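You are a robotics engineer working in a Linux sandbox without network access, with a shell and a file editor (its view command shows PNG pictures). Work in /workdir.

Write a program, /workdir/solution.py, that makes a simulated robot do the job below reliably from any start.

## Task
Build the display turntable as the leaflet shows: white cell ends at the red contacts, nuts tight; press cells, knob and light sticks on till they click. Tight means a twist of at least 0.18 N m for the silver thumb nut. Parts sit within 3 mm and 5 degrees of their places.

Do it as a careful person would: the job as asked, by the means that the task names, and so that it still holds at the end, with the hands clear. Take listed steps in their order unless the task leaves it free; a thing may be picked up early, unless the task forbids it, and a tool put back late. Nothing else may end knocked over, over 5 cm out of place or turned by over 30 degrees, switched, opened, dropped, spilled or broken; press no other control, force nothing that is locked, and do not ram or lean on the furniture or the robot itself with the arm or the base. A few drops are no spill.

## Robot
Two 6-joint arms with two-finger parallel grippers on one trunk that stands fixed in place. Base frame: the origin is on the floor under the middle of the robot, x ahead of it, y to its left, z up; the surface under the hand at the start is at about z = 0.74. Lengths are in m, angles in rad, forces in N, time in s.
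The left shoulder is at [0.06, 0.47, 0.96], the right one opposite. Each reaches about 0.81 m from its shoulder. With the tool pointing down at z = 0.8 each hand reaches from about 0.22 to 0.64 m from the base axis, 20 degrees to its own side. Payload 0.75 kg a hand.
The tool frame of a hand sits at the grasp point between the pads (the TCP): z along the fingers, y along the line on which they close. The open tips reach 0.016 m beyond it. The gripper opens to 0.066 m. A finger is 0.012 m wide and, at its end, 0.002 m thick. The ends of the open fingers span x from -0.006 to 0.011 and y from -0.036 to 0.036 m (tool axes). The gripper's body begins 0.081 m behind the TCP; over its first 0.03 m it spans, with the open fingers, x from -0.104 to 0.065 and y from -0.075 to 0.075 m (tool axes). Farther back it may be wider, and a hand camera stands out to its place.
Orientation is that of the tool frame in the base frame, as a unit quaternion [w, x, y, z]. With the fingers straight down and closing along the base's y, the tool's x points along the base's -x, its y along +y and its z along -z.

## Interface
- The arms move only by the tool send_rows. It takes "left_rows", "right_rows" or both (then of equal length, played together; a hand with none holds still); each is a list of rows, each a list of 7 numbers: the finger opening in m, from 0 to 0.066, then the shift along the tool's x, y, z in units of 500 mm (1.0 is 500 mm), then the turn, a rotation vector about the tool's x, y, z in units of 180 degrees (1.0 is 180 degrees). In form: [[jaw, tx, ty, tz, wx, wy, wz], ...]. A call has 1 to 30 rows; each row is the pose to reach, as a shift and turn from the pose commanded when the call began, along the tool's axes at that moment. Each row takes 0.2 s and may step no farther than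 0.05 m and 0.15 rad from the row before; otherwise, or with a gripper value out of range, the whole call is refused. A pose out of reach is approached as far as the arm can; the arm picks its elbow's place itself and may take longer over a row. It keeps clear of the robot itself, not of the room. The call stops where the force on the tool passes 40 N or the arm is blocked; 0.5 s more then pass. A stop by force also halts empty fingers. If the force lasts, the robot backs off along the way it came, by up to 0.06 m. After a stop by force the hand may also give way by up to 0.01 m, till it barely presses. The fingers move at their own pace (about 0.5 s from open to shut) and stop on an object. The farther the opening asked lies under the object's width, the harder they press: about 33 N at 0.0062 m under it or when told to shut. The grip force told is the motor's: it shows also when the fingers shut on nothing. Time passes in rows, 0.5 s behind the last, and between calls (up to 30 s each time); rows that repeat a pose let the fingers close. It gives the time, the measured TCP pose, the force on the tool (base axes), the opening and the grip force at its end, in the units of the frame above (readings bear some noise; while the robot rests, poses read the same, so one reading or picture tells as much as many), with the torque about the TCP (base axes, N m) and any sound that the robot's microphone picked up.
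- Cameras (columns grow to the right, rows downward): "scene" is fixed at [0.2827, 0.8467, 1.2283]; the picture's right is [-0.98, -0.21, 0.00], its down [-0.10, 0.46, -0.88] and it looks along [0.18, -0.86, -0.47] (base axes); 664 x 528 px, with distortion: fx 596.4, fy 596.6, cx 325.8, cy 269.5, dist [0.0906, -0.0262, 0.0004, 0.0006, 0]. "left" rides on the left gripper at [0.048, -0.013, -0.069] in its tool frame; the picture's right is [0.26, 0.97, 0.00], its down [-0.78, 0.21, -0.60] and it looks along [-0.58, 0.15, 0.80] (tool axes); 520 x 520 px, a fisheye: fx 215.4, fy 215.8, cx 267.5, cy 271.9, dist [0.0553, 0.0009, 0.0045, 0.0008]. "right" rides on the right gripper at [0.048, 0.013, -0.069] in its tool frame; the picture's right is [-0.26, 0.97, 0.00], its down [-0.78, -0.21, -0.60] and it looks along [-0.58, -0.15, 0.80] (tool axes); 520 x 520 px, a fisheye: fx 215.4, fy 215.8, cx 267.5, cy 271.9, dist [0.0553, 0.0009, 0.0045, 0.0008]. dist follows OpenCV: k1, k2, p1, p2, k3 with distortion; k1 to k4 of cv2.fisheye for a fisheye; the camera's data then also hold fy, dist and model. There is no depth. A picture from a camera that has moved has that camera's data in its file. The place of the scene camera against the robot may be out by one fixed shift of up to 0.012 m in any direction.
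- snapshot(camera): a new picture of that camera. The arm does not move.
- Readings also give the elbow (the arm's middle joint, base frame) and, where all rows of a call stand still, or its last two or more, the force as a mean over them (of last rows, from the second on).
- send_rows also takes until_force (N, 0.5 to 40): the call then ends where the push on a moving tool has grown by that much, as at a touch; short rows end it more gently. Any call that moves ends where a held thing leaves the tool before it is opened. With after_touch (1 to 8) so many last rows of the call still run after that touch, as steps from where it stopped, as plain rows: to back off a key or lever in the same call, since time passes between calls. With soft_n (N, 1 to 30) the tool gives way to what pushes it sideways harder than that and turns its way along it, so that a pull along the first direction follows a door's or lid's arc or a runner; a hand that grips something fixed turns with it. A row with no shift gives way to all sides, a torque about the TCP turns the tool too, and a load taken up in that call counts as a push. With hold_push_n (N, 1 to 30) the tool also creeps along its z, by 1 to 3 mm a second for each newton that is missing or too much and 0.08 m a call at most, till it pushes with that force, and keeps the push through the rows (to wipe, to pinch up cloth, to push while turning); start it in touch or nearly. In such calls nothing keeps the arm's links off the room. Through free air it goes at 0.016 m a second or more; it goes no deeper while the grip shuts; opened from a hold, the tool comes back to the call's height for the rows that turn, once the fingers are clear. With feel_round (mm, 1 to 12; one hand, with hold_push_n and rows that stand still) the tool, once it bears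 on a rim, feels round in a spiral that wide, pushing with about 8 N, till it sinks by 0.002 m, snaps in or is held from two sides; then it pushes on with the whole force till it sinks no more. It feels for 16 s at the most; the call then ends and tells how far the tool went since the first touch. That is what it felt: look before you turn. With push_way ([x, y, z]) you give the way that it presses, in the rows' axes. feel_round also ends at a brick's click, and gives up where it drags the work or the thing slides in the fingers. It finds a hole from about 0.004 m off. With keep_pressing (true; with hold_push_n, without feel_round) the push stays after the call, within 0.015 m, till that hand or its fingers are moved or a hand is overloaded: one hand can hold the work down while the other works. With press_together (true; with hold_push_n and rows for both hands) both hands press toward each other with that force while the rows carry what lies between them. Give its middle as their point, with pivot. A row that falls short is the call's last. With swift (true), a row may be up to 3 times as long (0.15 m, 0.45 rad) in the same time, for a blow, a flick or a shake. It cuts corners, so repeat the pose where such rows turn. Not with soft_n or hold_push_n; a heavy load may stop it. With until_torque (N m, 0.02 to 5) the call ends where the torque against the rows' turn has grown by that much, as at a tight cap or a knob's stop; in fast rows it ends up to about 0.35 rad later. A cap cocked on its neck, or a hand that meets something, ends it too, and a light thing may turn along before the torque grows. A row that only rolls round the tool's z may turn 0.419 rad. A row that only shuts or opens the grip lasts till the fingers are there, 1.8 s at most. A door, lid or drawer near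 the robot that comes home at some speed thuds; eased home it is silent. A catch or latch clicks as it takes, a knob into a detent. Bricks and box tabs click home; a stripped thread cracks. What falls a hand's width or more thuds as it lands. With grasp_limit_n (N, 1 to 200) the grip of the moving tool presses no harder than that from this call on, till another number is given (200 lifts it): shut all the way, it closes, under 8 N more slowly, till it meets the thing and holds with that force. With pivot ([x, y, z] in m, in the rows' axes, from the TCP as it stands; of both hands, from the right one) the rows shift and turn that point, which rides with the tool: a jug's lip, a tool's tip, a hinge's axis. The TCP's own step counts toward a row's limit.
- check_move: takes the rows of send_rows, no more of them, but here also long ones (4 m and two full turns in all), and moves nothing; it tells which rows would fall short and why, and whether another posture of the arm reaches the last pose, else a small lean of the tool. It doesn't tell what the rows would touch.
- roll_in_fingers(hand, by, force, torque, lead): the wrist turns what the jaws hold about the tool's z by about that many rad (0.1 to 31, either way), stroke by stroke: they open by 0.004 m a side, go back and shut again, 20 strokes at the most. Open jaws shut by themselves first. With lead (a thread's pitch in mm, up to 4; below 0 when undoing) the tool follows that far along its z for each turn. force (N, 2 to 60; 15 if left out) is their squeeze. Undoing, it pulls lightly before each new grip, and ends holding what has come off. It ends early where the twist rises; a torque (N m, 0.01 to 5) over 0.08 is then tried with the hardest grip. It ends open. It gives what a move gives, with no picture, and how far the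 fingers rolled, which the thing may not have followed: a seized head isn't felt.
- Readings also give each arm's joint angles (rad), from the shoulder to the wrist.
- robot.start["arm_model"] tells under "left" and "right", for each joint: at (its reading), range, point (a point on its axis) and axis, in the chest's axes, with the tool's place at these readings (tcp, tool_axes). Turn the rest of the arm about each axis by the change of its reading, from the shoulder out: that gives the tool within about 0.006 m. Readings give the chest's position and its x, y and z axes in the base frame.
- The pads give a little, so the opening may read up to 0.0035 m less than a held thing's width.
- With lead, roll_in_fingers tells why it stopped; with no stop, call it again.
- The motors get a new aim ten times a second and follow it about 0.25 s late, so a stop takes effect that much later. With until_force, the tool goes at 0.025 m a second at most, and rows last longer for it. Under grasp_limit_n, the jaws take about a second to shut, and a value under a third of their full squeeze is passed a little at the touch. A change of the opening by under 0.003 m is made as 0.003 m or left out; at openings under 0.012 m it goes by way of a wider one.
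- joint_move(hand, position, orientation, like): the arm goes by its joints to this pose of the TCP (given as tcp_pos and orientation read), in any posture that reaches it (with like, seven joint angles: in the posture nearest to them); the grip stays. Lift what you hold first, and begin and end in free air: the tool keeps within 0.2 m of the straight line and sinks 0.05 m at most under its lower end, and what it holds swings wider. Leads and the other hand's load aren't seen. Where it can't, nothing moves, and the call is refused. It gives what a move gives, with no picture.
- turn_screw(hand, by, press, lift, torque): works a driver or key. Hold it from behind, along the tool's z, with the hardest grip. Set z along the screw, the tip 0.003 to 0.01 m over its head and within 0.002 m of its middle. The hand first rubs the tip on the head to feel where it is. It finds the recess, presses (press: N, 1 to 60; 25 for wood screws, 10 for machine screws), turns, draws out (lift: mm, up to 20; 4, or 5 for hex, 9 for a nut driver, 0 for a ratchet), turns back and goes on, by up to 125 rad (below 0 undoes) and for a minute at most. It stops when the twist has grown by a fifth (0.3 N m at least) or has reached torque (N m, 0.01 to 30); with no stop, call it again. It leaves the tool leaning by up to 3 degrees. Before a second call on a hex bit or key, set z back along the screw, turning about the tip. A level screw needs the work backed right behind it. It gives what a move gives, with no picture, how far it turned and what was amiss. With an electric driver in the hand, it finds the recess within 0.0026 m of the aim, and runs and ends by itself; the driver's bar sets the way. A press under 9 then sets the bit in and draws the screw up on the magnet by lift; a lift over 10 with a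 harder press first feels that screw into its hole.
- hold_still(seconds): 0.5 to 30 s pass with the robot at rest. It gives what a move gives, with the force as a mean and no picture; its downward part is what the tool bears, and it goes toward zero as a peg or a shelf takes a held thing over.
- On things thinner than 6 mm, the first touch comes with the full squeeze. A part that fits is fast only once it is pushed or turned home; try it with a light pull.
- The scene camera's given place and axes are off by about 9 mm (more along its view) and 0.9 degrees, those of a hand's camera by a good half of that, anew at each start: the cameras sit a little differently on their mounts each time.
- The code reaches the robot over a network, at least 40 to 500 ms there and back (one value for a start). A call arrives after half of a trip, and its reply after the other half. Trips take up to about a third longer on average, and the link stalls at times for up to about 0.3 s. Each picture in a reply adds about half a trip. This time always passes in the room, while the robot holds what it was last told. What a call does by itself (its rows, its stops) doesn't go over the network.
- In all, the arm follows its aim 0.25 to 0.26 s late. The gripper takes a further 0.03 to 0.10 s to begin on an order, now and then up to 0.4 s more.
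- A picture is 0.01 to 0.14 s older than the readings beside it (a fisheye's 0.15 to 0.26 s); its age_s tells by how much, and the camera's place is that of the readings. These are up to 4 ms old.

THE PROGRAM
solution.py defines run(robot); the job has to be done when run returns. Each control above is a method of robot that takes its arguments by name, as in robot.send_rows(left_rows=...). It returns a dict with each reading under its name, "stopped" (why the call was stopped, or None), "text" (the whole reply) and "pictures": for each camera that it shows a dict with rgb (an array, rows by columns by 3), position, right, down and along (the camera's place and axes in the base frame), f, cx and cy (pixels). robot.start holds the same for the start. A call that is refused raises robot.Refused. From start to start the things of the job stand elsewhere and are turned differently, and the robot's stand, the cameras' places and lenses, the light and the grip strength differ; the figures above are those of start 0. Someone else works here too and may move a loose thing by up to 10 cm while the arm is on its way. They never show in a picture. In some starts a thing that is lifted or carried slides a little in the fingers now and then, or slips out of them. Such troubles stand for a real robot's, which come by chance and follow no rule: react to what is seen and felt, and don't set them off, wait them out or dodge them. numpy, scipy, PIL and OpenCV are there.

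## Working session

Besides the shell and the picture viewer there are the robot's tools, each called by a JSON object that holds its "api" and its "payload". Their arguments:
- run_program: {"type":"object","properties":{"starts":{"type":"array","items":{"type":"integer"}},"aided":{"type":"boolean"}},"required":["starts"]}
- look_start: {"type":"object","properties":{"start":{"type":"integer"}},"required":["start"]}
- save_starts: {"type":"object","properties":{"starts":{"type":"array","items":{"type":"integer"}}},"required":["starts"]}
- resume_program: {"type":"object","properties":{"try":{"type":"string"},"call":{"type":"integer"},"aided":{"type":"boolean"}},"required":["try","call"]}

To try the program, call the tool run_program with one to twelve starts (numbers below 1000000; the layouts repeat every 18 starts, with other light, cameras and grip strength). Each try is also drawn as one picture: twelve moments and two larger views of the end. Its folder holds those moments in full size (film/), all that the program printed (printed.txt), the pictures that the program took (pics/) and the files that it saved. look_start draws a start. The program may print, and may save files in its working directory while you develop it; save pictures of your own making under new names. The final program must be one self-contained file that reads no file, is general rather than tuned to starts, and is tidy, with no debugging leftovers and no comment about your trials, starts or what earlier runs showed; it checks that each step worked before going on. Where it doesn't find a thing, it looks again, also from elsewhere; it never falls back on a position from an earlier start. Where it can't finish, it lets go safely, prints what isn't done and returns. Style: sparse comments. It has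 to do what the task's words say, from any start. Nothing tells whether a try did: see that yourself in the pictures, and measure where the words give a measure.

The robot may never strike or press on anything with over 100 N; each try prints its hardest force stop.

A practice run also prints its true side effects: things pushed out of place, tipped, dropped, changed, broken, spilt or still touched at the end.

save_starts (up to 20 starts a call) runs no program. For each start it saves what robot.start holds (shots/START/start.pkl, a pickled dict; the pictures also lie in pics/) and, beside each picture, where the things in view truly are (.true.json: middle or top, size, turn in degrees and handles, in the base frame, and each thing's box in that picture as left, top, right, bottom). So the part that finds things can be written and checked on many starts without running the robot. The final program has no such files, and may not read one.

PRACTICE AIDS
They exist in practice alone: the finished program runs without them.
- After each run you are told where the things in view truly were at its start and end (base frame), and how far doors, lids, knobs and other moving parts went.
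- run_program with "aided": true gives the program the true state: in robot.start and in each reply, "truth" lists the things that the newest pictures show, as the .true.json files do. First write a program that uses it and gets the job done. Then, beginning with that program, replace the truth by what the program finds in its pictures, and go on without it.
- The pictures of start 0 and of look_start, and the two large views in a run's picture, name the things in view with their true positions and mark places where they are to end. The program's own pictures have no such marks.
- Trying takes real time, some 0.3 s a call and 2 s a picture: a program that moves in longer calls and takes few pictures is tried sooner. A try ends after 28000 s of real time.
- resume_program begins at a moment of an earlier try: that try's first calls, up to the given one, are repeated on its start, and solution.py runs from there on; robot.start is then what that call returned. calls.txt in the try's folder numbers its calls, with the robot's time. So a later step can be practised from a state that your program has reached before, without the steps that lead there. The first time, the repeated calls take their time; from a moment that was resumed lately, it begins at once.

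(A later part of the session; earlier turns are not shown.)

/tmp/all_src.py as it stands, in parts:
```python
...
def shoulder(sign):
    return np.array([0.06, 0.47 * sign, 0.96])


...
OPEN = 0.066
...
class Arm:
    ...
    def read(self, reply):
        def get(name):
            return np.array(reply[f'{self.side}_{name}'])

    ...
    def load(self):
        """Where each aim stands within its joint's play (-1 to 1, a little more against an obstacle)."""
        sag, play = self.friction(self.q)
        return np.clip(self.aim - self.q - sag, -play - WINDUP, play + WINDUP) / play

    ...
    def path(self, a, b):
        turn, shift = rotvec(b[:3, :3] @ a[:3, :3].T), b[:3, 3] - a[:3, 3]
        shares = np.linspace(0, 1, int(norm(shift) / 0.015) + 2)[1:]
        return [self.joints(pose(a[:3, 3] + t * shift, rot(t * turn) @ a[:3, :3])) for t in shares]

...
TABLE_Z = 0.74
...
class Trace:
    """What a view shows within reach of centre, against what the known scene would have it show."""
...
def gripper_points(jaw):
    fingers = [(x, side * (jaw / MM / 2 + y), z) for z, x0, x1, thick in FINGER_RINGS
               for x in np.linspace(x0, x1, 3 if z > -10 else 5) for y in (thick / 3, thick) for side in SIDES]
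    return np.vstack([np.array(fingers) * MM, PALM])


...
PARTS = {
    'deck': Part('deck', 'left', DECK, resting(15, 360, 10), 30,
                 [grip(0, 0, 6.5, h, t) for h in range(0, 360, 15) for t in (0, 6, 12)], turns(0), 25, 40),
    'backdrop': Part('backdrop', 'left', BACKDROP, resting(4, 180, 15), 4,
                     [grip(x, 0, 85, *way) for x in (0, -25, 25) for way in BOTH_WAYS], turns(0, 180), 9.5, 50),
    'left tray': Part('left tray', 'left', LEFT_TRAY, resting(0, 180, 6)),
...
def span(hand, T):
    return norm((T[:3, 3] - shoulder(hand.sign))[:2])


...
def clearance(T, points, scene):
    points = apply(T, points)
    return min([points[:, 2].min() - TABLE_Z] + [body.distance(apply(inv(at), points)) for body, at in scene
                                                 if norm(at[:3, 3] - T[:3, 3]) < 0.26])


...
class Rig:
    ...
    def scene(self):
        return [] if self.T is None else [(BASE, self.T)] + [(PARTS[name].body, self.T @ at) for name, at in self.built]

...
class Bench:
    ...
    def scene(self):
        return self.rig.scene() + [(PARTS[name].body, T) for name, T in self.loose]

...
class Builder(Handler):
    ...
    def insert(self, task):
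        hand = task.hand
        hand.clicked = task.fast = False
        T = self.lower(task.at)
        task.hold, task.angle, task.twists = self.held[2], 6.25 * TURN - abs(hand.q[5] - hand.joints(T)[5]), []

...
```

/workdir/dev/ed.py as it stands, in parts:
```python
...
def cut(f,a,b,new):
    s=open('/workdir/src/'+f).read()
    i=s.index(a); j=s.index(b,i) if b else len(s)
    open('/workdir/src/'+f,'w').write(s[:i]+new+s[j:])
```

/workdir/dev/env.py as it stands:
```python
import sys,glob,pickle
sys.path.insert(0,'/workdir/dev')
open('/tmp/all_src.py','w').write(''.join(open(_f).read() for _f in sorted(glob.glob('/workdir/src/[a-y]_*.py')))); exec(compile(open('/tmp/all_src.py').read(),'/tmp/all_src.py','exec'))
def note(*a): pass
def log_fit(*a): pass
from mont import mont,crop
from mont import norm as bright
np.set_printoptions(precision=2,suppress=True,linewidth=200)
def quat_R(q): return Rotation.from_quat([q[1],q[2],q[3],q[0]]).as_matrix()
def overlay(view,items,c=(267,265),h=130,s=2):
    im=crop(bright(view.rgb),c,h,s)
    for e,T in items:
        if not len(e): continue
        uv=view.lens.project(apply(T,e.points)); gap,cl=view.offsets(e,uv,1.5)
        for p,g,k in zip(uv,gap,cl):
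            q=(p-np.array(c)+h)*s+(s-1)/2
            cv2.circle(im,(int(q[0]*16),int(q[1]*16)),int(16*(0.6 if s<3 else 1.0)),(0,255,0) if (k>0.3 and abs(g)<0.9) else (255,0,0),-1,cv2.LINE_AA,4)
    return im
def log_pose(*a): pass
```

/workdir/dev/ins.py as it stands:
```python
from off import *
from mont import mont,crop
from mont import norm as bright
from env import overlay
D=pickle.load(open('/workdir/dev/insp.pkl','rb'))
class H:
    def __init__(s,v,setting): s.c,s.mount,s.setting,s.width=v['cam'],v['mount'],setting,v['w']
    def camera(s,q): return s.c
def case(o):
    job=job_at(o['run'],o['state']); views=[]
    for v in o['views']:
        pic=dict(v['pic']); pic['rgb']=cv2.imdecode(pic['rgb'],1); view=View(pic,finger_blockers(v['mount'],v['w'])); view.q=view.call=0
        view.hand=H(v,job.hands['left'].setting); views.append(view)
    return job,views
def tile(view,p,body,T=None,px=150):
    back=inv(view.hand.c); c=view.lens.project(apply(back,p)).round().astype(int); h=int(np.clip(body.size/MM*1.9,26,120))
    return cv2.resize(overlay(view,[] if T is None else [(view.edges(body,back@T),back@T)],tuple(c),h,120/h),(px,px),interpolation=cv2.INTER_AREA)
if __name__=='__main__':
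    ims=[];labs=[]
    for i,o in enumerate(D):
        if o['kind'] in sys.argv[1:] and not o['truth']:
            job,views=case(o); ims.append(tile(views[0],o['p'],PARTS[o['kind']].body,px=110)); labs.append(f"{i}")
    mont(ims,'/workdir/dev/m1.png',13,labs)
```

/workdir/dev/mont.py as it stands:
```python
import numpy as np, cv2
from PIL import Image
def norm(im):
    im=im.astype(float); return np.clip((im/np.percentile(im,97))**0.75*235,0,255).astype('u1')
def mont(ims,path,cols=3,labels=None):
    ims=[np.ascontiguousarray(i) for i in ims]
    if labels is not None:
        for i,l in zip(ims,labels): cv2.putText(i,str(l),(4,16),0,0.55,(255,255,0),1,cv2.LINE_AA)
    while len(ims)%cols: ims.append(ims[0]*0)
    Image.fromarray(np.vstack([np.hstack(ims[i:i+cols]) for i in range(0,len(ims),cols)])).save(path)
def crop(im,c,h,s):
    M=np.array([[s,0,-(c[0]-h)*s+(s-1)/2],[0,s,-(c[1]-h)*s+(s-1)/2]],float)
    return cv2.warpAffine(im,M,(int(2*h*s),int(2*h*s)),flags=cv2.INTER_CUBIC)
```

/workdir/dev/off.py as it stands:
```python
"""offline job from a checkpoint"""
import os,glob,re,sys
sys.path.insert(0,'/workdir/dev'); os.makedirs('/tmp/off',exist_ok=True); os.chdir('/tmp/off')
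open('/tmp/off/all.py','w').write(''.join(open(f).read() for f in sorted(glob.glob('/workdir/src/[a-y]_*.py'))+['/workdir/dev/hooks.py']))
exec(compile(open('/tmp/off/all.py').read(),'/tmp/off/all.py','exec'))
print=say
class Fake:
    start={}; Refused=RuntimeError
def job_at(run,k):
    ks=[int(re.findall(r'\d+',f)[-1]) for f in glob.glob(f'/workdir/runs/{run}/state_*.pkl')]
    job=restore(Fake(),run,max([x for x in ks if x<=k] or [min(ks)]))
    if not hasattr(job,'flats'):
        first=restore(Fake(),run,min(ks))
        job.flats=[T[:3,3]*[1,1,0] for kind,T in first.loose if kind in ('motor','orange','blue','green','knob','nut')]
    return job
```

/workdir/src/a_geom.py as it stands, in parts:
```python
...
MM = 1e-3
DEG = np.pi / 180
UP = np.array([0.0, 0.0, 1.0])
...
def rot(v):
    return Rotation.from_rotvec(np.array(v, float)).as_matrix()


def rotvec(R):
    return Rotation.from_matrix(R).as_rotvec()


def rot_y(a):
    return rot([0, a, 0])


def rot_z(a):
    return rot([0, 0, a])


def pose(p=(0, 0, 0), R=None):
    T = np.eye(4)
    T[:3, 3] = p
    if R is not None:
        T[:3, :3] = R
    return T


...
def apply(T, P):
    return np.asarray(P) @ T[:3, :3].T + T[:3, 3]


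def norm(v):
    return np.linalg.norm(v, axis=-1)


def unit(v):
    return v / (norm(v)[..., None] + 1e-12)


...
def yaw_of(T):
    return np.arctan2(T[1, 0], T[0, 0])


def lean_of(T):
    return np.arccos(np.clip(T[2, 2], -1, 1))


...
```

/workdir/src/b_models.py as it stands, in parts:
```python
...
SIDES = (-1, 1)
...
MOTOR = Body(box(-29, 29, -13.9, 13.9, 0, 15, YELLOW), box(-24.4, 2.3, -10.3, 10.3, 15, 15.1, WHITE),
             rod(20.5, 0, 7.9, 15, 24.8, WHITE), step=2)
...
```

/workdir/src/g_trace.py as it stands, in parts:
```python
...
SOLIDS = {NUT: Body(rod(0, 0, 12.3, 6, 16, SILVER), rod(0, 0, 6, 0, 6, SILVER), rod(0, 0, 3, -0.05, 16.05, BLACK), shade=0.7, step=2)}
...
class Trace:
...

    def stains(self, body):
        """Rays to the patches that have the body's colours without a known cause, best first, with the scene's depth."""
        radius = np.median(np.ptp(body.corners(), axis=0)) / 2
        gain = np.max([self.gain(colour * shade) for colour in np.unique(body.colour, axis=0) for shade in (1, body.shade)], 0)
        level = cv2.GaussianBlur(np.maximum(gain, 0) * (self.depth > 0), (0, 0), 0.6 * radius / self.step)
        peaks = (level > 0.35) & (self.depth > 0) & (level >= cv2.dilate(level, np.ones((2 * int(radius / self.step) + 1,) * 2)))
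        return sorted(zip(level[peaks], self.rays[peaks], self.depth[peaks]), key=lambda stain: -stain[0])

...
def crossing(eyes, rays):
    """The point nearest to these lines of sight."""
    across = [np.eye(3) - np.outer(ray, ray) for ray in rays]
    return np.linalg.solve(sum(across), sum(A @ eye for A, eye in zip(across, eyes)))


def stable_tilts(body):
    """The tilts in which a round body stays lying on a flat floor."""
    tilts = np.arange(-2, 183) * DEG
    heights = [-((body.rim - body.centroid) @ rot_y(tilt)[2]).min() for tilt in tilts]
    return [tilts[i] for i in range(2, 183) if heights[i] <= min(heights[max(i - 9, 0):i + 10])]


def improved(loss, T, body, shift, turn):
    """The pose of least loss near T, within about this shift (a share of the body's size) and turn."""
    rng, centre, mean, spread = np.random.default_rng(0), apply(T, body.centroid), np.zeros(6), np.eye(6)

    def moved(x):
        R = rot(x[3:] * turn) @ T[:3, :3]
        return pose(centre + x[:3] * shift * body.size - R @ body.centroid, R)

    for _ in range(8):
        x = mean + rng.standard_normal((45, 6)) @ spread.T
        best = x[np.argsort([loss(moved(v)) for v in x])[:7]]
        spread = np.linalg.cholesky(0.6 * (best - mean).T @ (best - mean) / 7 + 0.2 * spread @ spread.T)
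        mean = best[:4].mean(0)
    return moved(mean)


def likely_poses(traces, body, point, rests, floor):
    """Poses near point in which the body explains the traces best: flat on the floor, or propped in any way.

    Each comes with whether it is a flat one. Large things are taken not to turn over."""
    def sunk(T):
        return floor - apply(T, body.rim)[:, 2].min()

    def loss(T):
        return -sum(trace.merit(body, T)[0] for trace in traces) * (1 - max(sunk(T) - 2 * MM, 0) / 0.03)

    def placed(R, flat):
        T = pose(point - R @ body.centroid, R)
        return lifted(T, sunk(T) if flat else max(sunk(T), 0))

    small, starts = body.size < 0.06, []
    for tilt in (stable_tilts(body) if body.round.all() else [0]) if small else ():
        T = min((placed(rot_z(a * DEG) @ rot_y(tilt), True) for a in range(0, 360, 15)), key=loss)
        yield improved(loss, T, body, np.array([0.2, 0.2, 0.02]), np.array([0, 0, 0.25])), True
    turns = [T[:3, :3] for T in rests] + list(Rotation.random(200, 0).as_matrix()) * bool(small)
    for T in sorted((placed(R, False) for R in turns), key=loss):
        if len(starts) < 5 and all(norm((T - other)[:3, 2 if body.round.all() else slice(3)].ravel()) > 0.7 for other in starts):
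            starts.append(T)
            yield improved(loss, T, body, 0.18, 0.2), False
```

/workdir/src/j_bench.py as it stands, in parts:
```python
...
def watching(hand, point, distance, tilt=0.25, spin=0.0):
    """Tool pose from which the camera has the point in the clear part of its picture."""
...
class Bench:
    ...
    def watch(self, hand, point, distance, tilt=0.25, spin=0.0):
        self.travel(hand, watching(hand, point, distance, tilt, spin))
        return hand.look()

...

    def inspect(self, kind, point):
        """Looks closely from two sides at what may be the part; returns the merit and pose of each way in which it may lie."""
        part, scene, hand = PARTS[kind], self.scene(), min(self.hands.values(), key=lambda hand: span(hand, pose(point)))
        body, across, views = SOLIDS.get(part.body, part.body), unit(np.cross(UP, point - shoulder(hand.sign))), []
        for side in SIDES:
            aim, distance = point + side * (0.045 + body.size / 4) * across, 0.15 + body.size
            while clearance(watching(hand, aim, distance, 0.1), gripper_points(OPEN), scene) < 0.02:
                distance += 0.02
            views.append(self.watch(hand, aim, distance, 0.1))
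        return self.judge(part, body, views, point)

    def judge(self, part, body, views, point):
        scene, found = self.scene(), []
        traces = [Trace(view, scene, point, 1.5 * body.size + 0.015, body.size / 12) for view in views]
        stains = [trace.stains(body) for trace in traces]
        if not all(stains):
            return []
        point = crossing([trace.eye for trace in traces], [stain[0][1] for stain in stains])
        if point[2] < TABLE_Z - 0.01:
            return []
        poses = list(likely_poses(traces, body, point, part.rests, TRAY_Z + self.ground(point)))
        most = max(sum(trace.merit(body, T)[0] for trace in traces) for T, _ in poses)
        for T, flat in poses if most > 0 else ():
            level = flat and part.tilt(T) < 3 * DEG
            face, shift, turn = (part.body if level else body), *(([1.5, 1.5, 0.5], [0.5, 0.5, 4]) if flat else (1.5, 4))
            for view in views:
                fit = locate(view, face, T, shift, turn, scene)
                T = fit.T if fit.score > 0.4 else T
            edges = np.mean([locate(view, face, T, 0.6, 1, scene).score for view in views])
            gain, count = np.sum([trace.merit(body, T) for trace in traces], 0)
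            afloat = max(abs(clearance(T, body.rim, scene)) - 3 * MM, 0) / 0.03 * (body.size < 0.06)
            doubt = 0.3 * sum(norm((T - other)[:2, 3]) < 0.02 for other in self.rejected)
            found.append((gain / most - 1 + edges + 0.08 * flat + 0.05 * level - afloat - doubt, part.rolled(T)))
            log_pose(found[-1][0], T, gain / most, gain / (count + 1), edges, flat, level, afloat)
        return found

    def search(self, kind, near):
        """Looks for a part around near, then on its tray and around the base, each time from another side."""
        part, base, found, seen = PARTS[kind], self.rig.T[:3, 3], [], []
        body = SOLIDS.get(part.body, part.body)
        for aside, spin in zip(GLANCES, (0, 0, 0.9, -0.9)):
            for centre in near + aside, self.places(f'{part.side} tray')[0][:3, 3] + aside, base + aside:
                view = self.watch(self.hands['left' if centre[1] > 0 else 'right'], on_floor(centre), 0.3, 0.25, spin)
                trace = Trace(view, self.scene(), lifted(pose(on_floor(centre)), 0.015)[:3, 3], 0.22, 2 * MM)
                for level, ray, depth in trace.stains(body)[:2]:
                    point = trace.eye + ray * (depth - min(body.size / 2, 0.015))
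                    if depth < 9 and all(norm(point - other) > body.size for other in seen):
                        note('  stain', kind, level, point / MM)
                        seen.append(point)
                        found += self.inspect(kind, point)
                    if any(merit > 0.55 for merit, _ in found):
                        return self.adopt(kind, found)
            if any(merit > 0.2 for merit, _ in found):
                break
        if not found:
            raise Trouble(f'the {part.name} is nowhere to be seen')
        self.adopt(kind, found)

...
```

```bash
cd /workdir; cat dev/ed.py; python3 - <<'E'
import sys; sys.path.insert(0,'dev')
s=open('src/g_trace.py').read()
a=s.index('def stable_tilts'); b=s.index('def improved')
s=s[:a]+'''def stable_lays(body):
    """The orientations in which a body stays lying on a flat floor."""
    tilts = np.arange(-9, 191 if body.round.all() else 360) * DEG
    heights = [-((body.rim - body.centroid) @ rot_y(tilt)[2]).min() for tilt in tilts]
    lays = [rot_y(tilts[i]) for i in range(9, len(tilts) - 9) if heights[i] <= min(heights[i - 9:i + 10])]
    return lays + [rot([side * np.pi / 2, 0, 0]) for side in SIDES if not body.round.all()]


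'''+s[b:]
s=s.replace('''    for tilt in (stable_tilts(body) if body.round.all() else [0]) if small else ():
        T = min((placed(rot_z(a * DEG) @ rot_y(tilt), True) for a in range(0, 360, 15)), key=loss)''','''    for lay in stable_lays(body) if small else ():
        T = min((placed(rot_z(a * DEG) @ lay, True) for a in range(0, 360, 15)), key=loss)''')
open('src/g_trace.py','w').write(s)
s=open('src/j_bench.py').read()
s=s.replace('''        stains = [trace.stains(body) for trace in traces]
        if not all(stains):
            return []
        point = crossing([trace.eye for trace in traces], [stain[0][1] for stain in stains])
        if point[2] < TABLE_Z - 0.01:
            return []
''','''        stains = [trace.stains(body, 0.15) for trace in traces]
        if not all(stains):
            return []
        crossed = crossing([trace.eye for trace in traces], [stain[0][1] for stain in stains])
        point = crossed if -0.005 < crossed[2] - TABLE_Z < 0.09 else point
''')
s=s.replace("in trace.stains(body)[:2]","in trace.stains(body, 0.35)[:2]")
open('src/j_bench.py','w').write(s)
s=open('src/g_trace.py').read()
s=s.replace("def stains(self, body):","def stains(self, body, least):").replace("(level > 0.35)","(level > least)")
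open('src/g_trace.py','w').write(s)
E
cd dev; python3 -c "
from off import *
for k,p in PARTS.items():
    b=SOLIDS.get(p.body,p.body)
    if b.size<0.06: print(k, round(b.size*1000), [(np.round(rotvec(R)/DEG)).astype(int).tolist() for R in stable_lays(b)])
"; OMP_NUM_THREADS=1 python3 t10.py motor,knob,nut 3
```

```text
def sub(f,a,b,n=1):
    s=open('/workdir/src/'+f).read()
    assert s.count(a)>=1,(f,a)
    assert n==0 or s.count(a)==n,(f,a,s.count(a))
    open('/workdir/src/'+f,'w').write(s.replace(a,b))
def cut(f,a,b,new):
    s=open('/workdir/src/'+f).read()
    i=s.index(a); j=s.index(b,i) if b else len(s)
    open('/workdir/src/'+f,'w').write(s[:i]+new+s[j:])
nut 19 [[0, 0, 0], [0, 43, 0], [0, 90, 0], [0, 180, 0]]
wheel 12 [[0, 0, 0], [0, 90, 0], [0, 180, 0]]
stick 34 [[0, 0, 0], [0, 91, 0], [0, 180, 0]]
orange 48 [[0, 0, 0], [0, 120, 0], [0, 180, 0]]
motor 34 [[0, 0, 0], [0, 90, 0], [0, -167, 0], [0, -90, 0], [-90, 0, 0], [90, 0, 0]]
blue 24 [[0, 0, 0], [0, 120, 0], [0, 180, 0]]
green 32 [[0, 0, 0], [0, 137, 0], [0, 180, 0]]
cell 31 [[0, 0, 0], [0, 89, 0], [0, 180, 0]]
knob 16 [[0, 0, 0], [0, 90, 0], [0, 180, 0]]
nut 4:28>0!! 0.38g0.9 | 9:0>0 1.09g1.2 | 10:0>0 1.00g1.1 | 11:90>0!! 0.91g1.0 | 35:30>34 0.75g1.2 | 36:0>0 1.11g1.3 | 111:47>92!! 0.28g1.1 | 113:180>180 0.94g1.2 | 114:90>90 0.40g0.6 | 116:0>0 0.93g1.1 | 172:47>97!! 0.24g0.4  NEG - 162:0.21g0.3 165:-0.15g0.2 168:-0.29g0.2 171:0.08g0.1
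motor 18:90>90 0.55g1.3 | 23:0>167!! 0.70g0.8 | 24:0>0 0.96g1.3 | 25:90>90 0.56g1.2 | 82:124>159!! 0.43g1.2 | 83:0>167!! 0.50g0.7 | 89:90>91 0.58g1.3 | 91:167>167 0.92g1.8 | 96:90>90 0.10g1.2 | 145:127>167!! 0.44g1.2 | 148:112>123 0.35g1.0 | 151:167>166 0.90g1.5 | 152:0>0 0.96g1.3 | 153:90>90 0.68g1.2 | 156:0>167!! 0.60g0.8 | 192:90>90 0.51g1.3 | 193:167>167 0.82g2.0 | 194:90>90 0.58g1.3 | 198:0>0 0.99g1.3 | 199:90>90 0.56g1.2 | 203:0>0 1.01g1.2 | 205:90>90 0.53g1.2 | 207:167>167 0.89g2.0  NEG - 84:0.56g0.7 87:-0.43g0.5 - 99:0.02g0.7 102:0.26g1.1 105:0.15g0.9 147:0.51g1.3 - - - 204:-0.01g0.4
knob 13:0>0 0.76g0.9 | 39:0>0 0.92g0.8 | 59:0>0 0.93g0.9 | 60:90>45!! 0.57g1.1 | 62:0>0 0.78g0.1 | 63:0>0 0.91g0.8 | 119:90>90 0.53g1.0 | 123:90>29!! 0.61g1.1 | 125:90>90 0.59g1.1 | 174:0>0 0.89g1.1  NEG - - - - - 129:-0.26g0.1 135:0.19g1.0 177:0.43g0.1 180:-0.01g1.0
time 5.1891496453966415
```

```bash
cd /workdir/dev; cat > show.py <<'E'
from ins import *
R=pickle.load(open('/workdir/dev/res.pkl','rb'))
ims=[];labs=[]
for i in map(int,sys.argv[1:]):
    o=D[i]; job,views=case(o); part=PARTS[o['kind']]; body=SOLIDS.get(part.body,part.body); ps=R[i]
    for v in views:
        ims.append(tile(v,o['p'],body,None,150)); labs.append(str(i))
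    for v in views:
        ims.append(tile(v,o['p'],body,ps[0][1],150)); labs.append(f'{lean_of(ps[0][1])/DEG:.0f}')
    print(i,o['run'],o['truth'] and o['truth']['tilt'],' | '.join(f'{lean_of(p[1])/DEG:.0f} m{p[0]:.2f} r{p[2]:.2f} e{p[4]:.2f} f{int(p[5])} a{p[7]:.2f}' for p in ps[:4]))
mont(ims,'/workdir/dev/m1.png',8,labs)
E
python3 show.py 23 83 156 82 145 84 147 96 60 123 11 111
```

```text
23 049_start20 0 167 m0.70 r0.95 e0.67 f1 a0.00 | 164 m0.59 r0.95 e0.65 f0 a0.00 | 167 m0.40 r0.83 e0.57 f0 a0.00 | 171 m0.25 r0.76 e0.49 f0 a0.00
83 049_start21 0 167 m0.50 r0.93 e0.49 f1 a0.00 | 139 m0.26 r0.92 e0.35 f0 a0.00 | 119 m-0.01 r0.84 e0.22 f0 a0.06 | 163 m-0.02 r0.88 e0.11 f0 a0.00
156 049_start22 0 167 m0.60 r0.97 e0.55 f1 a0.00 | 176 m0.59 r0.95 e0.65 f0 a0.00 | 173 m0.59 r0.91 e0.69 f0 a0.00 | 166 m0.08 r0.66 e0.42 f0 a0.00
82 049_start21 124 159 m0.43 r0.89 e0.59 f0 a0.05 | 111 m0.39 r0.88 e0.51 f0 a0.00 | 111 m0.36 r0.89 e0.47 f0 a0.00 | 109 m0.36 r0.86 e0.50 f0 a0.00
145 049_start22 127 167 m0.44 r0.92 e0.44 f1 a0.00 | 155 m0.41 r0.89 e0.52 f0 a0.00 | 158 m0.39 r0.90 e0.49 f0 a0.00 | 155 m0.38 r0.88 e0.50 f0 a0.00
84 049_start21 None 167 m0.56 r0.92 e0.55 f1 a0.00 | 161 m0.29 r0.91 e0.38 f0 a0.00 | 15 m0.12 r0.93 e0.19 f0 a0.00 | 12 m0.09 r0.92 e0.17 f0 a0.00
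147 049_start22 None 167 m0.51 r0.98 e0.45 f1 a0.00 | 157 m0.25 r0.91 e0.34 f0 a0.00 | 135 m-0.03 r0.83 e0.14 f0 a0.00 | 137 m-0.04 r0.85 e0.11 f0 a0.00
96 049_start21 90 90 m0.10 r0.67 e0.35 f1 a0.00 | 128 m0.03 r0.87 e0.34 f0 a0.18 | 128 m0.02 r0.87 e0.33 f0 a0.18 | 90 m-0.09 r0.58 e0.25 f1 a0.00
60 049_start21 None 45 m0.57 r0.98 e0.59 f0 a0.00 | 19 m0.53 r0.97 e0.56 f0 a0.00 | 20 m0.50 r0.95 e0.55 f0 a0.00 | 0 m0.45 r0.95 e0.36 f1 a0.00
123 049_start22 None 29 m0.61 r0.99 e0.63 f0 a0.00 | 32 m0.56 r0.97 e0.59 f0 a0.00 | 90 m0.55 r0.75 e0.72 f1 a0.00 | 0 m0.29 r0.88 e0.28 f1 a0.00
11 049_start20 90 0 m0.91 r0.83 e0.96 f1 a0.00 | 25 m0.54 r0.95 e0.59 f0 a0.00 | 23 m0.53 r0.99 e0.55 f0 a0.00 | 29 m0.50 r0.96 e0.53 f0 a0.00
111 049_start22 47 92 m0.28 r0.95 e0.34 f0 a0.00 | 84 m0.28 r1.00 e0.28 f0 a0.00 | 84 m0.22 r0.96 e0.27 f0 a0.00 | 90 m0.10 r0.81 e0.21 f1 a0.00
```

View /workdir/dev/m1.png

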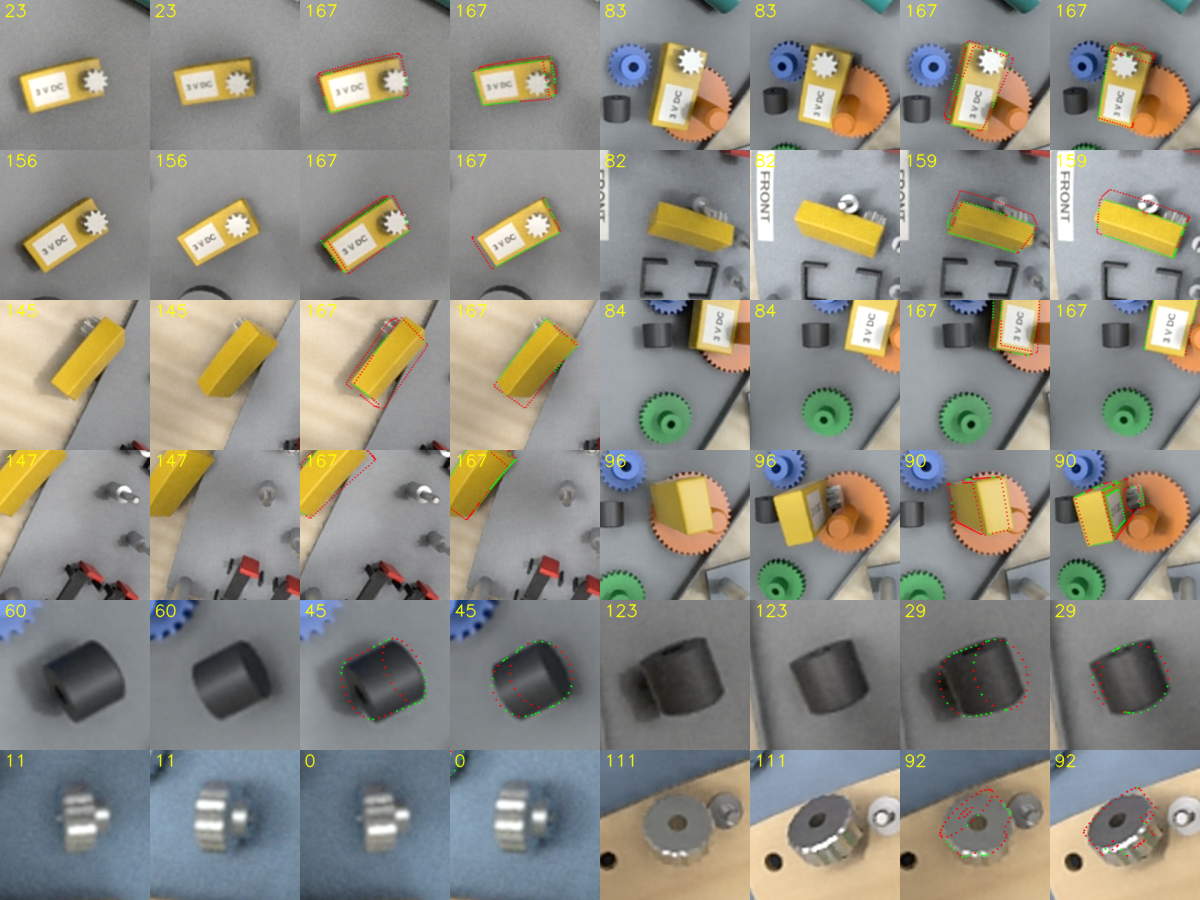

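```bash
cd /workdir/dev; python3 - <<'E'
from ins import *
R=pickle.load(open('/workdir/dev/res.pkl','rb'))
for i in 23,156,24:
    o=D[i]; print(i,o['p']/MM,o['truth'])
    for p in R[i]:
        if p[5]: print('  ',f'{lean_of(p[1])/DEG:.0f} m{p[0]:.2f} r{p[2]:.2f} g{p[3]:.2f} e{p[4]:.2f} f{int(p[5])} a{p[7]:.2f}',(apply(p[1],MOTOR.centroid)/MM).round(),round(yaw_of(p[1])/DEG))
    job,views=case(o); body=MOTOR
    traces = [Trace(view, job.scene(), o['p'], 1.5 * body.size + 0.015, body.size / 12) for view in views]
    st=[t.stains(body,0.15) for t in traces]
    print(crossing([t.eye for t in traces],[s[0][1] for s in st])/MM,[[round(float(x[0]),2) for x in s] for s in st])
E
```

```text
23 [ 391.9 -233.8  757.9] {'name': 'gear motor', 'centre': [0.407, -0.239, 0.757], 'size': [0.058, 0.028, 0.026], 'yaw': 121.0, 'tilt': 0, 'foot_top_z': [0.744, 0.77]}
   167 m0.70 r0.95 g0.79 e0.67 f1 a0.00 [ 398. -238.  756.] 123
   0 m0.14 r0.51 g0.44 e0.50 f1 a0.00 [ 402. -241.  752.] -59
   90 m-0.28 r0.43 g0.51 e0.21 f1 a0.00 [ 394. -241.  771.] 31
   90 m-0.38 r0.40 g0.41 e0.13 f1 a0.00 [ 394. -241.  774.] 28
   90 m-0.39 r0.39 g0.42 e0.13 f1 a0.00 [ 395. -242.  756.] 124
   90 m-0.47 r0.34 g0.37 e0.10 f1 a0.00 [ 397. -238.  756.] 150
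[ 393.98 -233.46  754.85] [[1.46, 0.68, 0.18], [1.36, 0.55, 0.21, 0.21, 0.18]]
156 [ 482.1 -337.7  757.9] {'name': 'gear motor', 'centre': [0.493, -0.339, 0.757], 'size': [0.058, 0.028, 0.026], 'yaw': 124.0, 'tilt': 0, 'foot_top_z': [0.744, 0.77]}
   167 m0.60 r0.97 g0.78 e0.55 f1 a0.00 [ 489. -346.  757.] -59
   0 m-0.10 r0.48 g0.41 e0.29 f1 a0.00 [ 484. -335.  752.] -59
   90 m-0.39 r0.15 g0.16 e0.38 f1 a0.00 [ 487. -343.  758.] 124
   90 m-0.43 r0.32 g0.38 e0.17 f1 a0.00 [ 481. -343.  770.] 31
   90 m-0.44 r0.27 g0.29 e0.21 f1 a0.00 [ 480. -344.  774.] 37
   90 m-0.47 r0.36 g0.40 e0.09 f1 a0.00 [ 486. -349.  755.] -57
[ 483.21 -335.84  752.71] [[1.45], [1.43, 0.22, 0.21, 0.2, 0.2]]
24 [ 385.8 -164.1  758. ] {'name': 'gear motor', 'centre': [0.401, -0.169, 0.757], 'size': [0.058, 0.028, 0.026], 'yaw': 135.0, 'tilt': 0, 'foot_top_z': [0.744, 0.77]}
   0 m0.96 r0.98 g1.25 e0.84 f1 a0.00 [ 394. -168.  752.] 135
   167 m0.43 r0.67 g0.82 e0.68 f1 a0.00 [ 392. -168.  756.] 136
   90 m-0.43 r0.29 g0.50 e0.20 f1 a0.00 [ 389. -170.  770.] 44
   90 m-0.48 r0.27 g0.45 e0.17 f1 a0.00 [ 391. -173.  755.] 136
   90 m-0.49 r0.25 g0.38 e0.18 f1 a0.00 [ 389. -170.  773.] 43
   90 m-0.57 r0.20 g0.32 e0.16 f1 a0.00 [ 392. -169.  756.] 161
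[ 387.23 -165.7   758.49] [[1.47, 0.5, 0.21], [1.32, 0.66]]
```

```bash
cd /workdir/dev; python3 - <<'E'
from ed import *
cut('g_trace.py',"    small, starts = body.size < 0.06, []",None,'''    small, starts = body.size < 0.06, []
    turns = [T[:3, :3] for T in rests] + list(Rotation.random(200, 0).as_matrix()) * bool(small)
    point = apply(improved(loss, min((placed(R, False) for R in turns[::2]), key=loss), body, 0.25, 0.2), body.centroid)
    for lay in stable_lays(body) if small else ():
        T = min((placed(rot_z(a * DEG) @ lay, True) for a in range(0, 360, 15)), key=loss)
        yield improved(loss, T, body, np.array([0.2, 0.2, 0.02]), np.array([0, 0, 0.25])), True
    for T in sorted((placed(R, False) for R in turns), key=loss):
        if len(starts) < 5 and all(norm((T - other)[:3, 2 if body.round.all() else slice(3)].ravel()) > 0.7 for other in starts):
            starts.append(T)
            yield improved(loss, T, body, 0.18, 0.2), False
''')
cut('j_bench.py',"    def inspect(self, kind, point):","    def judge",'''    def beyond(self, p):
        """How far a point lies outside the trays and the room between them, where tall things of no concern may stand."""
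        corners = np.vstack([apply(T, PARTS[kind].body.corners()) for kind, T in self.loose if not PARTS[kind].grips])
        return max(p[0] - corners[:, 0].max(), p[1] - corners[:, 1].max(), corners[:, 1].min() - p[1], 0)

    def inspect(self, kind, point):
        """Looks closely from two sides at what may be the part; returns the merit and pose of each way in which it may lie."""
        part, scene, hand = PARTS[kind], self.scene(), min(self.hands.values(), key=lambda hand: span(hand, pose(point)))
        body, across, views = SOLIDS.get(part.body, part.body), unit(np.cross(UP, point - shoulder(hand.sign))), []
        for side in SIDES:
            aim, distance = point + side * (0.045 + body.size / 4) * across, 0.15 + body.size
            floor = TABLE_Z + (0.15 if self.beyond(aim) else 0.06)
            while (T := watching(hand, aim, distance, 0.1))[2, 3] < floor or clearance(T, gripper_points(OPEN), scene) < 0.02:
                distance += 0.02
            views.append(self.watch(hand, aim, distance, 0.1))
        return self.judge(part, body, views, point)

''')
E
OMP_NUM_THREADS=1 python3 t10.py all 3
```

```text
nut 4:28>0!! 0.40g0.9 | 9:0>0 1.09g1.2 | 10:0>0 1.00g1.1 | 11:90>0!! 0.93g1.0 | 35:30>34 0.73g1.2 | 36:0>0 1.08g1.3 | 111:47>87!! 0.39g1.1 | 113:180>180 0.94g1.2 | 114:90>79 0.48g0.6 | 116:0>0 0.95g1.1 | 172:47>75!! 0.18g0.5  NEG - 162:0.26g0.3 165:-0.13g0.2 168:-0.34g0.2 171:0.41g0.1
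wheel 12:90>90 0.90g1.8 | 37:90>90 0.97g1.8 | 117:0>0 0.96g1.7 | 118:90>90 1.10g1.9 | 173:90>90 0.77g1.8  NEG 
stick 14:0>0 0.88g0.9 | 70:0>0 0.34g0.1 | 143:0>0 1.08g0.9 | 184:90>98 -0.39g0.4  NEG - 183:-0.41g1.0 186:-0.15g0.5 -
orange 15:0>0 0.84g1.8 | 17:0>0 0.94g1.8 | 75:0>0 0.92g1.6 | 76:124>121 0.95g1.8 | 77:20>20 0.84g1.8 | 78:0>0 0.82g1.6 | 79:24>26 0.86g1.8 | 80:25>24 0.87g1.8 | 81:0>5 0.91g1.7 | 144:0>0 1.00g1.7 | 191:0>0 0.94g1.8  NEG 
motor 18:90>91 0.54g1.3 | 23:0>167!! 0.70g0.8 | 24:0>0 0.92g1.2 | 25:90>90 0.60g1.2 | 82:124>158!! 0.43g1.2 | 83:0>167!! 0.21g0.7 | 89:90>91 0.58g1.3 | 91:167>167 0.90g1.8 | 96:90>142!! 0.15g1.2 | 145:127>165!! 0.40g1.2 | 148:112>123 0.36g1.0 | 151:167>167 0.84g1.5 | 152:0>0 0.97g1.3 | 153:90>90 0.68g1.2 | 156:0>0 0.96g1.3 | 192:90>90 0.52g1.3 | 193:167>167 0.93g2.0 | 194:90>115!! 0.34g0.9 | 198:0>0 0.99g1.3 | 199:90>90 0.58g1.2 | 203:0>0 1.01g1.3 | 205:90>90 0.53g1.2 | 207:167>167 0.89g2.0  NEG - 84:0.19g1.2 87:-0.62g0.4 - 99:-0.05g0.8 102:0.23g1.1 105:-0.01g0.8 147:0.44g1.2 - - - 204:-0.40g0.4
blue 2:0>0 0.95g1.6 | 30:0>0 0.94g1.6 | 31:84>85 0.44g1.5 | 34:0>0 0.96g1.6 | 108:90>89 0.59g1.5 | 109:0>0 0.99g1.6 | 159:0>0 0.97g1.6  NEG - -
green 1:0>0 0.97g1.5 | 28:21>21 0.76g1.8 | 29:0>0 1.01g1.7 | 107:0>0 0.94g1.7 | 158:0>0 0.99g1.7  NEG 
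cell 0:None>89 0.84g1.2 | 27:None>89 0.86g1.4 | 106:None>89 0.88g1.3 | 157:None>89 0.91g1.4  NEG 
knob 13:0>0 0.78g0.9 | 39:0>0 0.87g0.8 | 59:0>0 0.95g0.9 | 60:90>35!! 0.57g1.1 | 62:0>0 0.66g0.1 | 63:0>0 0.91g0.8 | 119:90>90 0.52g1.0 | 123:90>36!! 0.59g1.1 | 125:90>90 0.59g1.1 | 174:0>0 0.88g1.1  NEG - - - - - 129:-0.25g0.1 135:0.15g1.0 177:0.12g0.1 180:-0.11g1.0
time 5.659899637103081
```

```bash
cd /workdir; cat src/f_arm.py | cut -c1-200; cat src/k_haul.py
```

```text
# ---------------------------------------------------------------- arm control

OPEN = 0.066
STIFFNESS = np.array([80.0, 260, 200, 125, 125, 10])
HAIR = np.array([2.5, 3, 3, 0.5, 0.5, 3]) * 1e-3
DRAG = np.array([7, 0, 0, 0, 9, 8]) * 1e-3
WINDUP = np.array([4, 5, 5, 6, 7, 12]) * 1e-3


class Arm:
    """A joint only follows once its aim leads it by its play, so every move is planned in joint space."""

    def __init__(self, robot, side):
        self.robot, self.side, self.sign = robot, side, 1 if side == 'left' else -1
        self.offset, self.jaw, self.clicked = np.zeros(6), OPEN, False
        self.read(robot.start)
        self.aim, self.home = self.q, self.aimed(np.array([0.3, 0.4 * self.sign, 0.95]))

    def read(self, reply):
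        def get(name):
            return np.array(reply[f'{self.side}_{name}'])

        q = get('joint angles')[[0, 1, 3, 4, 5, 6]]
        T, J = forward(self.sign, q)
        R = Rotation.from_quat(np.roll(get('orientation'), -1)).as_matrix()
        weight = np.repeat([15, 0.7], 3)
        J, miss = J * weight[:, None], np.r_[get('tcp_pos') - T[:3, 3], rotvec(R @ T[:3, :3].T)] * weight
        self.q = q + np.linalg.solve(J.T @ J + np.eye(6), J.T @ miss)
        self.width, self.force, self.torque = float(get('grip_width')), get('wrist_force'), get('wrist_torque')
        heard = str(reply.get('heard'))
        self.clicked = 'pop' not in heard and (self.clicked or 'snap' in heard)

    @property
    def tool(self):
        return forward(self.sign, self.q + self.offset)[0]

    def joints(self, T):
        q = inverse(self.sign, T)
        if q is None or q[2] < JOINT_LOW[2]:
            raise Trouble(f'the {self.side} hand cannot reach {T[:3, 3].round(3)}')
        return q - self.offset

    def aimed(self, p, tilt=0.0, spin=0.0):
        """Tool pose at p, the fingers leaning away from the shoulder by tilt."""
        d = p - shoulder(self.sign)
        return pose(p, rot_z(np.arctan2(d[1], d[0])) @ rot_y(-tilt) @ TOOL_DOWN @ rot_z(spin))

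    def jump(self, q):
        """A move to an absolute pose, after which the commanded pose is known."""
        T = forward(self.sign, q)[0]
        orientation = np.roll(Rotation.from_matrix(T[:3, :3]).as_quat(), 1)
        self.read(self.robot.joint_move(hand=self.side, position=T[:3, 3].tolist(), orientation=orientation.tolist(),
                                        like=np.insert(q, 2, 0).tolist()))
        self.aim = q

    def rows(self, aims):
        back = inv(forward(self.sign, self.aim)[0])
        steps = [back @ forward(self.sign, q)[0] for q in aims]
        return [[float(self.jaw), *(S[:3, 3] / 0.5).tolist(), *(rotvec(S[:3, :3]) / np.pi).tolist()] for S in steps]

    def send(self, aims):
        play({self: aims})

    def set_jaw(self, jaw):
        set_jaws({self: jaw})

    def ramp(self, a, b, step, swing=0.12):
        d = forward(self.sign, (a + b) / 2)[1] @ (b - a)
        n = int(max(norm(d[:3]) / step, norm(d[3:]) / swing, np.abs(b - a).max() / 0.12)) + 1
        return list(np.linspace(a, b, n + 1)[1:])

    def friction(self, q):
        """Sag and play of each joint."""
        reach = norm((forward(self.sign, q)[0][:3, 3] - shoulder(self.sign))[:2])
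        return np.array([0, -42 * reach, -10, 0, -1, 0]) * 1e-3, np.array([4.2, 25 * reach, 8, 1.2, 2.5, 5]) * 1e-3

    def load(self):
        """Where each aim stands within its joint's play (-1 to 1, a little more against an obstacle)."""
        sag, play = self.friction(self.q)
        return np.clip(self.aim - self.q - sag, -play - WINDUP, play + WINDUP) / play

    def leads(self, goals):
        """For each of the joint angles in goals, the aims at the start and at the end of the way there."""
        q, load = self.q, self.load()
        for goal in goals:
            load = np.where(goal > q, np.maximum(load, 0.8), np.where(goal < q, np.minimum(load, -0.8), load))
            yield [at + sag + play * load for at in (q, goal) for sag, play in [self.friction(at)]]
            q = goal

    def plan(self, goals, step=0.04):
        aims = [self.aim]
        for start, end in self.leads(goals):
            if np.abs(start - aims[-1]).max() > 6e-3:
                aims += self.ramp(aims[-1], start, 0.04)
            aims += self.ramp(aims[-1], end, step)
        return aims[1:]

    def follow(self, goals, step=0.04):
        self.send(self.plan(goals, step))

    def path(self, a, b):
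        turn, shift = rotvec(b[:3, :3] @ a[:3, :3].T), b[:3, 3] - a[:3, 3]
        shares = np.linspace(0, 1, int(norm(shift) / 0.015) + 2)[1:]
        return [self.joints(pose(a[:3, 3] + t * shift, rot(t * turn) @ a[:3, :3])) for t in shares]

    def line(self, T, step=0.015):
        self.follow(self.path(self.tool, T), step)

    def rise(self, height):
        T = self.tool
        self.line(self.raised(T, T[2, 3] + height))

    def nudge(self, T, step=0.004):
        """A short move that leaves alone the joints which would have to turn back by a hair."""
        move = self.joints(T) - self.q
        idle = (np.abs(move) < HAIR) & (self.load() * np.sign(move) < 0.6)
        J = forward(self.sign, self.q)[1] * np.array([1, 1, 0.2, 0.02, 0.02, 0.05])[:, None]
        free = J[:, ~idle]
        move[~idle] += np.linalg.solve(free.T @ free + 1e-4 * np.eye(free.shape[1]), free.T @ J[:, idle] @ move[idle])
        self.follow([self.q + np.where(idle, 0, move)], step)

    def miss(self, T):
        return self.tool[:3, 3] - T[:3, 3]

    def settle(self, T, tolerance, tries=4):
        for _ in range(tries):
            miss = self.miss(T)
            if norm(miss[:2]) < tolerance and abs(miss[2]) < 2.5 * tolerance:
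                break
            self.nudge(T)

    def bearing(self, force):
        """The aim that presses straight down with this force, or pulls up with a negative one."""
        sag, play = self.friction(self.q)
        J = forward(self.sign, self.q)[1]
        return self.q + sag + play * np.sign(force) * np.array([0, 1, 1, 0, 0, 0]) - force * J[2] / STIFFNESS

    def sideways(self, offset):
        """The move of waist and wrist alone that shifts the tool by this offset (x, y, turn)."""
        move = np.zeros(6)
        move[[0, 4, 5]] = np.linalg.solve(forward(self.sign, self.q)[1][[0, 1, 5]][:, [0, 4, 5]], offset)
        return move

    def bear(self, force, T=None):
        """Presses with this force, steering back over T where one is given."""
        move = self.sideways([0, 0, 0] if T is None else -self.miss(T) * [1, 1, 0])
        aim = self.bearing(force) + move + np.clip(move, -DRAG / 2, DRAG / 2)
        self.send(self.ramp(self.aim, aim, 0.008) + [aim])

    def rub(self, offsets, force):
        """Slides the tool through these offsets while it presses with this force."""
        aims, last = [self.aim], 0
        for move in map(self.sideways, offsets):
            aims += self.ramp(aims[-1], self.bearing(force) + move + np.clip(3 * (move - last), -DRAG, DRAG), 0.0035, 0.015)
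            last = move
        self.send(aims[1:])

    def slack(self):
        return self.q + self.friction(self.q)[0]

    def relax(self):
        self.send(self.ramp(self.aim, self.slack(), 0.04))

    def roll(self, angle, aim):
        """Turns the last joint to this angle while the others keep this aim."""
        angles = np.linspace(self.aim[5], angle, int(abs(angle - self.aim[5]) / 0.4) + 2)
        self.send([np.r_[aim[:5], a] for a in angles])

    def raised(self, T, height):
        """T lifted to this height, and drawn toward the shoulder as far as it takes to reach it."""
        T = pose([*T[:2, 3], max(T[2, 3], height)], T[:3, :3])
        inward = unit((shoulder(self.sign) - T[:3, 3]) * [1, 1, 0])
        while norm(wrist(T) - shoulder(self.sign)) > 0.598:
            T[:3, 3] += 0.002 * inward
        return T

    def route(self, T, height):
        """Joint angles on the way up to this height, across and down to T."""
        start = self.tool
        here, there = self.raised(start, height), self.raised(T, height)
        a, b = self.joints(here), self.joints(there)
        count = int(max(norm(there[:3, 3] - here[:3, 3]) / 0.1, np.abs(b - a).max() / 0.5)) + 2
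        across = [pose(here[:3, 3] + t * (there - here)[:3, 3], forward(self.sign, a + t * (b - a) + self.offset)[0][:3, :3])
                  for t in np.linspace(0, 1, count)[1:-1]]
        return ([a] * int(here[2, 3] > start[2, 3] + 0.004) + [self.joints(self.raised(at, 0)) for at in across] + [b]
                + [self.joints(T)] * int(there[2, 3] > T[2, 3] + 0.002))


def play(plans):
    """Sends each arm through its aims, all at once."""
    count = max(len(aims) for aims in plans.values())
    for first in range(0, count, 30):
        chunk = {arm: [aims[min(i, len(aims) - 1)] for i in range(first, min(first + 30, count))] for arm, aims in plans.items()}
        reply = next(iter(plans)).robot.send_rows(**{f'{arm.side}_rows': arm.rows(aims) for arm, aims in chunk.items()})
        for arm, aims in chunk.items():
            arm.read(reply)
            arm.aim = arm.slack() if reply['stopped'] else aims[-1]
        if reply['stopped'] or 'out of reach' in reply['text']:
            raise Stopped(reply['stopped'] or 'a pose was out of reach')


def set_jaws(openings):
    for arm, jaw in openings.items():
        arm.jaw = min(jaw, OPEN)
    play({arm: [arm.aim] * 2 for arm in openings})


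# ---------------------------------------------------------------- moving the base

SWING = 58 * DEG
LAG = np.array([0.1, 0.08, 0.06, 0.01, 0.03, 0.01])


class Porter(Bench):
    """Slides and turns the base, as the arms reach only part of it where it stands."""

    def lane(self, yaw):
        """The range of y in which the base, so turned, clears both trays."""
        half = 0.105 * abs(np.sin(yaw)) + 0.085 * abs(np.cos(yaw)) + 0.016
        middle = np.mean(self.gap)
        return min(self.gap[0] + half, middle), max(self.gap[1] - half, middle)

    def nearest(self, yaw):
        """The least x of the base, so turned. A foot that passes the table's edge would catch on it."""
        return self.front + 0.09 * abs(np.cos(yaw)) + 0.068 * abs(np.sin(yaw))

    def stretch(self, T, steps):
        """How hard it is to reach the seats of these steps with the base at T."""
        cost = 0
        for kind, at in steps:
            part, p = PARTS[kind], (T @ at)[:3, 3]
            over = {hand.side: max(norm((p - shoulder(hand.sign))[:2]) - 0.565, 0) / part.leeway for hand in self.hands.values()}
            cost += min(over['left'] ** 2, over['right'] ** 2 + 0.3) if kind == 'nut' else over[part.side] ** 2
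        return cost

    def stance(self, steps):
        """The best pose of the base for these steps, counting the work of turning it."""
        now = yaw_of(self.rig.T)
        poses = [on_table(self.nearest(yaw), y, yaw) for yaw in now + np.arange(-180, 180, 3) * DEG for y in np.linspace(*self.lane(yaw), 5)]
        return min(poses, key=lambda T: self.stretch(T, steps) + 0.25 * abs(wrap(yaw_of(T) - now)))

    def glide(self, place, turn):
        """The poses of the base on its way, clear of the trays and the edge."""
        start = self.rig.T[:2, 3]
        shares = np.linspace(0, 1, int(max(norm(place - start) / 0.008, abs(turn) / 0.06)) + 3)
        yaws, line = yaw_of(self.rig.T) + shares * turn, start + np.outer(shares, place - start)
        line = np.array([(max(x, self.nearest(yaw)), np.clip(y, *self.lane(yaw))) for (x, y), yaw in zip(line, yaws)])
        line += np.outer(np.maximum(1 - 4 * shares, 0), start - line[0])
        return [on_table(*p, yaw) for p, yaw in zip(line, yaws)]

    def handle(self, hand, spot, poses, least):
        """The tool's pose on the base that holds an upright spot through these poses, its pads facing the pull."""
        way, middle = [apply(T, np.array([*spot[:2], 0]) * MM) for T in poses], len(poses) // 2
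        out, pull = way[middle] - shoulder(hand.sign), unit(way[middle + 1] - way[middle - 1])
        heading = (np.arctan2(out[1], out[0]) - yaw_of(poses[middle])) / DEG
        holds = [grip(*spot[:3], heading + aside, tilt) for tilt in range(least, 46, 4) for aside in range(-45, 46, 15)]
        costs = [max(strain(hand, T @ hold, 0.025) for T in poses[::4] + poses[-1:]) - 1.5 * (pull @ (poses[middle] @ hold)[:3, 1]) ** 2
                 for hold in holds]
        if min(costs) == np.inf:
            raise Trouble('the base is out of reach')
        return holds[np.argmin(costs)]

    def haul(self, spots, place, turn):
        """Slides and turns the base, each hand holding its spot (x, y, floor, width)."""
        hands, top = list(spots), self.rig.T[2, 3] + 0.115
        holds = {hand: self.handle(hand, spot, self.glide(place, turn), 24 * (len(spots) - 1)) for hand, spot in spots.items()}
        self.park(*(hand for hand in self.hands.values() if hand not in hands))
        self.out |= {hand.side for hand in hands}
        play({hand: hand.plan(self.route(hand, hand.raised(self.rig.T @ holds[hand], top))) for hand in hands})
        for hand, spot in spots.items():
            if not self.rig.see(hand.look()):
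                raise Trouble('the base has moved')
            T = self.rig.T @ holds[hand]
            hand.jaw = spot[3] * MM + 0.014
            above = hand.raised(T, top - 0.03)
            hand.follow(hand.path(hand.tool, above) + hand.path(above, T), 0.02)
            hand.settle(T, 1.2 * MM, 2)
            if norm(hand.miss(T)) < 7 * MM:
                hand.set_jaw(0)
            note('handle', hand.side, hand.miss(T) / MM, hand.width / MM, np.arccos(-T[2, 2]) / DEG)
            if abs(hand.width - spot[3] * MM) > 3 * MM:
                raise Trouble('no hold on the base')
        poses = self.glide(place, turn)
        holds = {hand: inv(poses[0]) @ hand.tool for hand in hands}
        lag = {hand: hand.aim - hand.q for hand in hands}
        guesses = [self.rig.T]
        for stretch in filter(len, np.split(np.array(poses[1:]), [2, 4, *range(7, len(poses), 3)]) + [poses[-1:]]):
            paths = {hand: [hand.joints(T @ holds[hand]) + lag[hand] for T in stretch] for hand in hands}
            play({hand: hand.ramp(hand.aim, path[0], 0.015) + path[1:] for hand, path in paths.items()})
            T = np.mean([hand.tool @ inv(holds[hand]) for hand in hands], 0)
            guesses.append(on_table(*T[:2, 3], yaw_of(T)))
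            lag = {hand: np.clip(hand.aim - hand.q, -LAG, LAG) for hand in hands}
        play({hand: hand.ramp(hand.aim, hand.slack(), 0.02) for hand in hands})
        set_jaws({hand: spot[3] * MM + 0.014 for hand, spot in spots.items()})
        play({hand: hand.plan(hand.path(hand.tool, hand.raised(hand.tool, top))) for hand in hands})
        set_jaws(dict.fromkeys(hands, OPEN))
        view = hands[0].look()
        for self.rig.T in guesses[:-5:-1]:
            if self.rig.see(view, 10, 6):
                note('after haul', (self.rig.T - poses[-1])[:3, 3] / MM, wrap(yaw_of(self.rig.T) - yaw_of(poses[-1])) / DEG)
                return
        raise Trouble('lost the base')

    def arrange(self, steps):
        """Brings the base to where the seats of these steps are within reach."""
        left, right = self.hands.values()
        goal = self.stance(steps)
        note('stance', goal[:2, 3], yaw_of(goal) / DEG, self.stretch(goal, steps), self.stretch(self.rig.T, steps))
        for _ in range(8):
            place, rest = goal[:2, 3], wrap(yaw_of(goal) - yaw_of(self.rig.T))
            if self.stretch(self.rig.T, steps) < self.stretch(goal, steps) + 0.6:
                break
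            if abs(rest) < 3 * DEG or self.rig.T[0, 3] > self.front + 0.13:
                hand = min(left, right, key=lambda hand: norm(self.rig.T[:3, 3] - shoulder(hand.sign)))
                self.haul({hand: (0, 0, 26, 6)}, place, 0)
                continue
            angles = [(wrap(yaw_of(self.rig.T) + np.arctan2(y, x) - np.pi / 2), x, y) for x, y in POSTS]
            strokes = [(np.clip(a + rest, -SWING, SWING) - a, x, y) for a, x, y in angles if abs(a) < SWING + 0.02]
            turn, x, y = max(strokes, key=lambda stroke: stroke[0] / rest)
            self.haul({left: (x, y, 26, 14), right: (-x, -y, 26, 14)}, place, turn)
```

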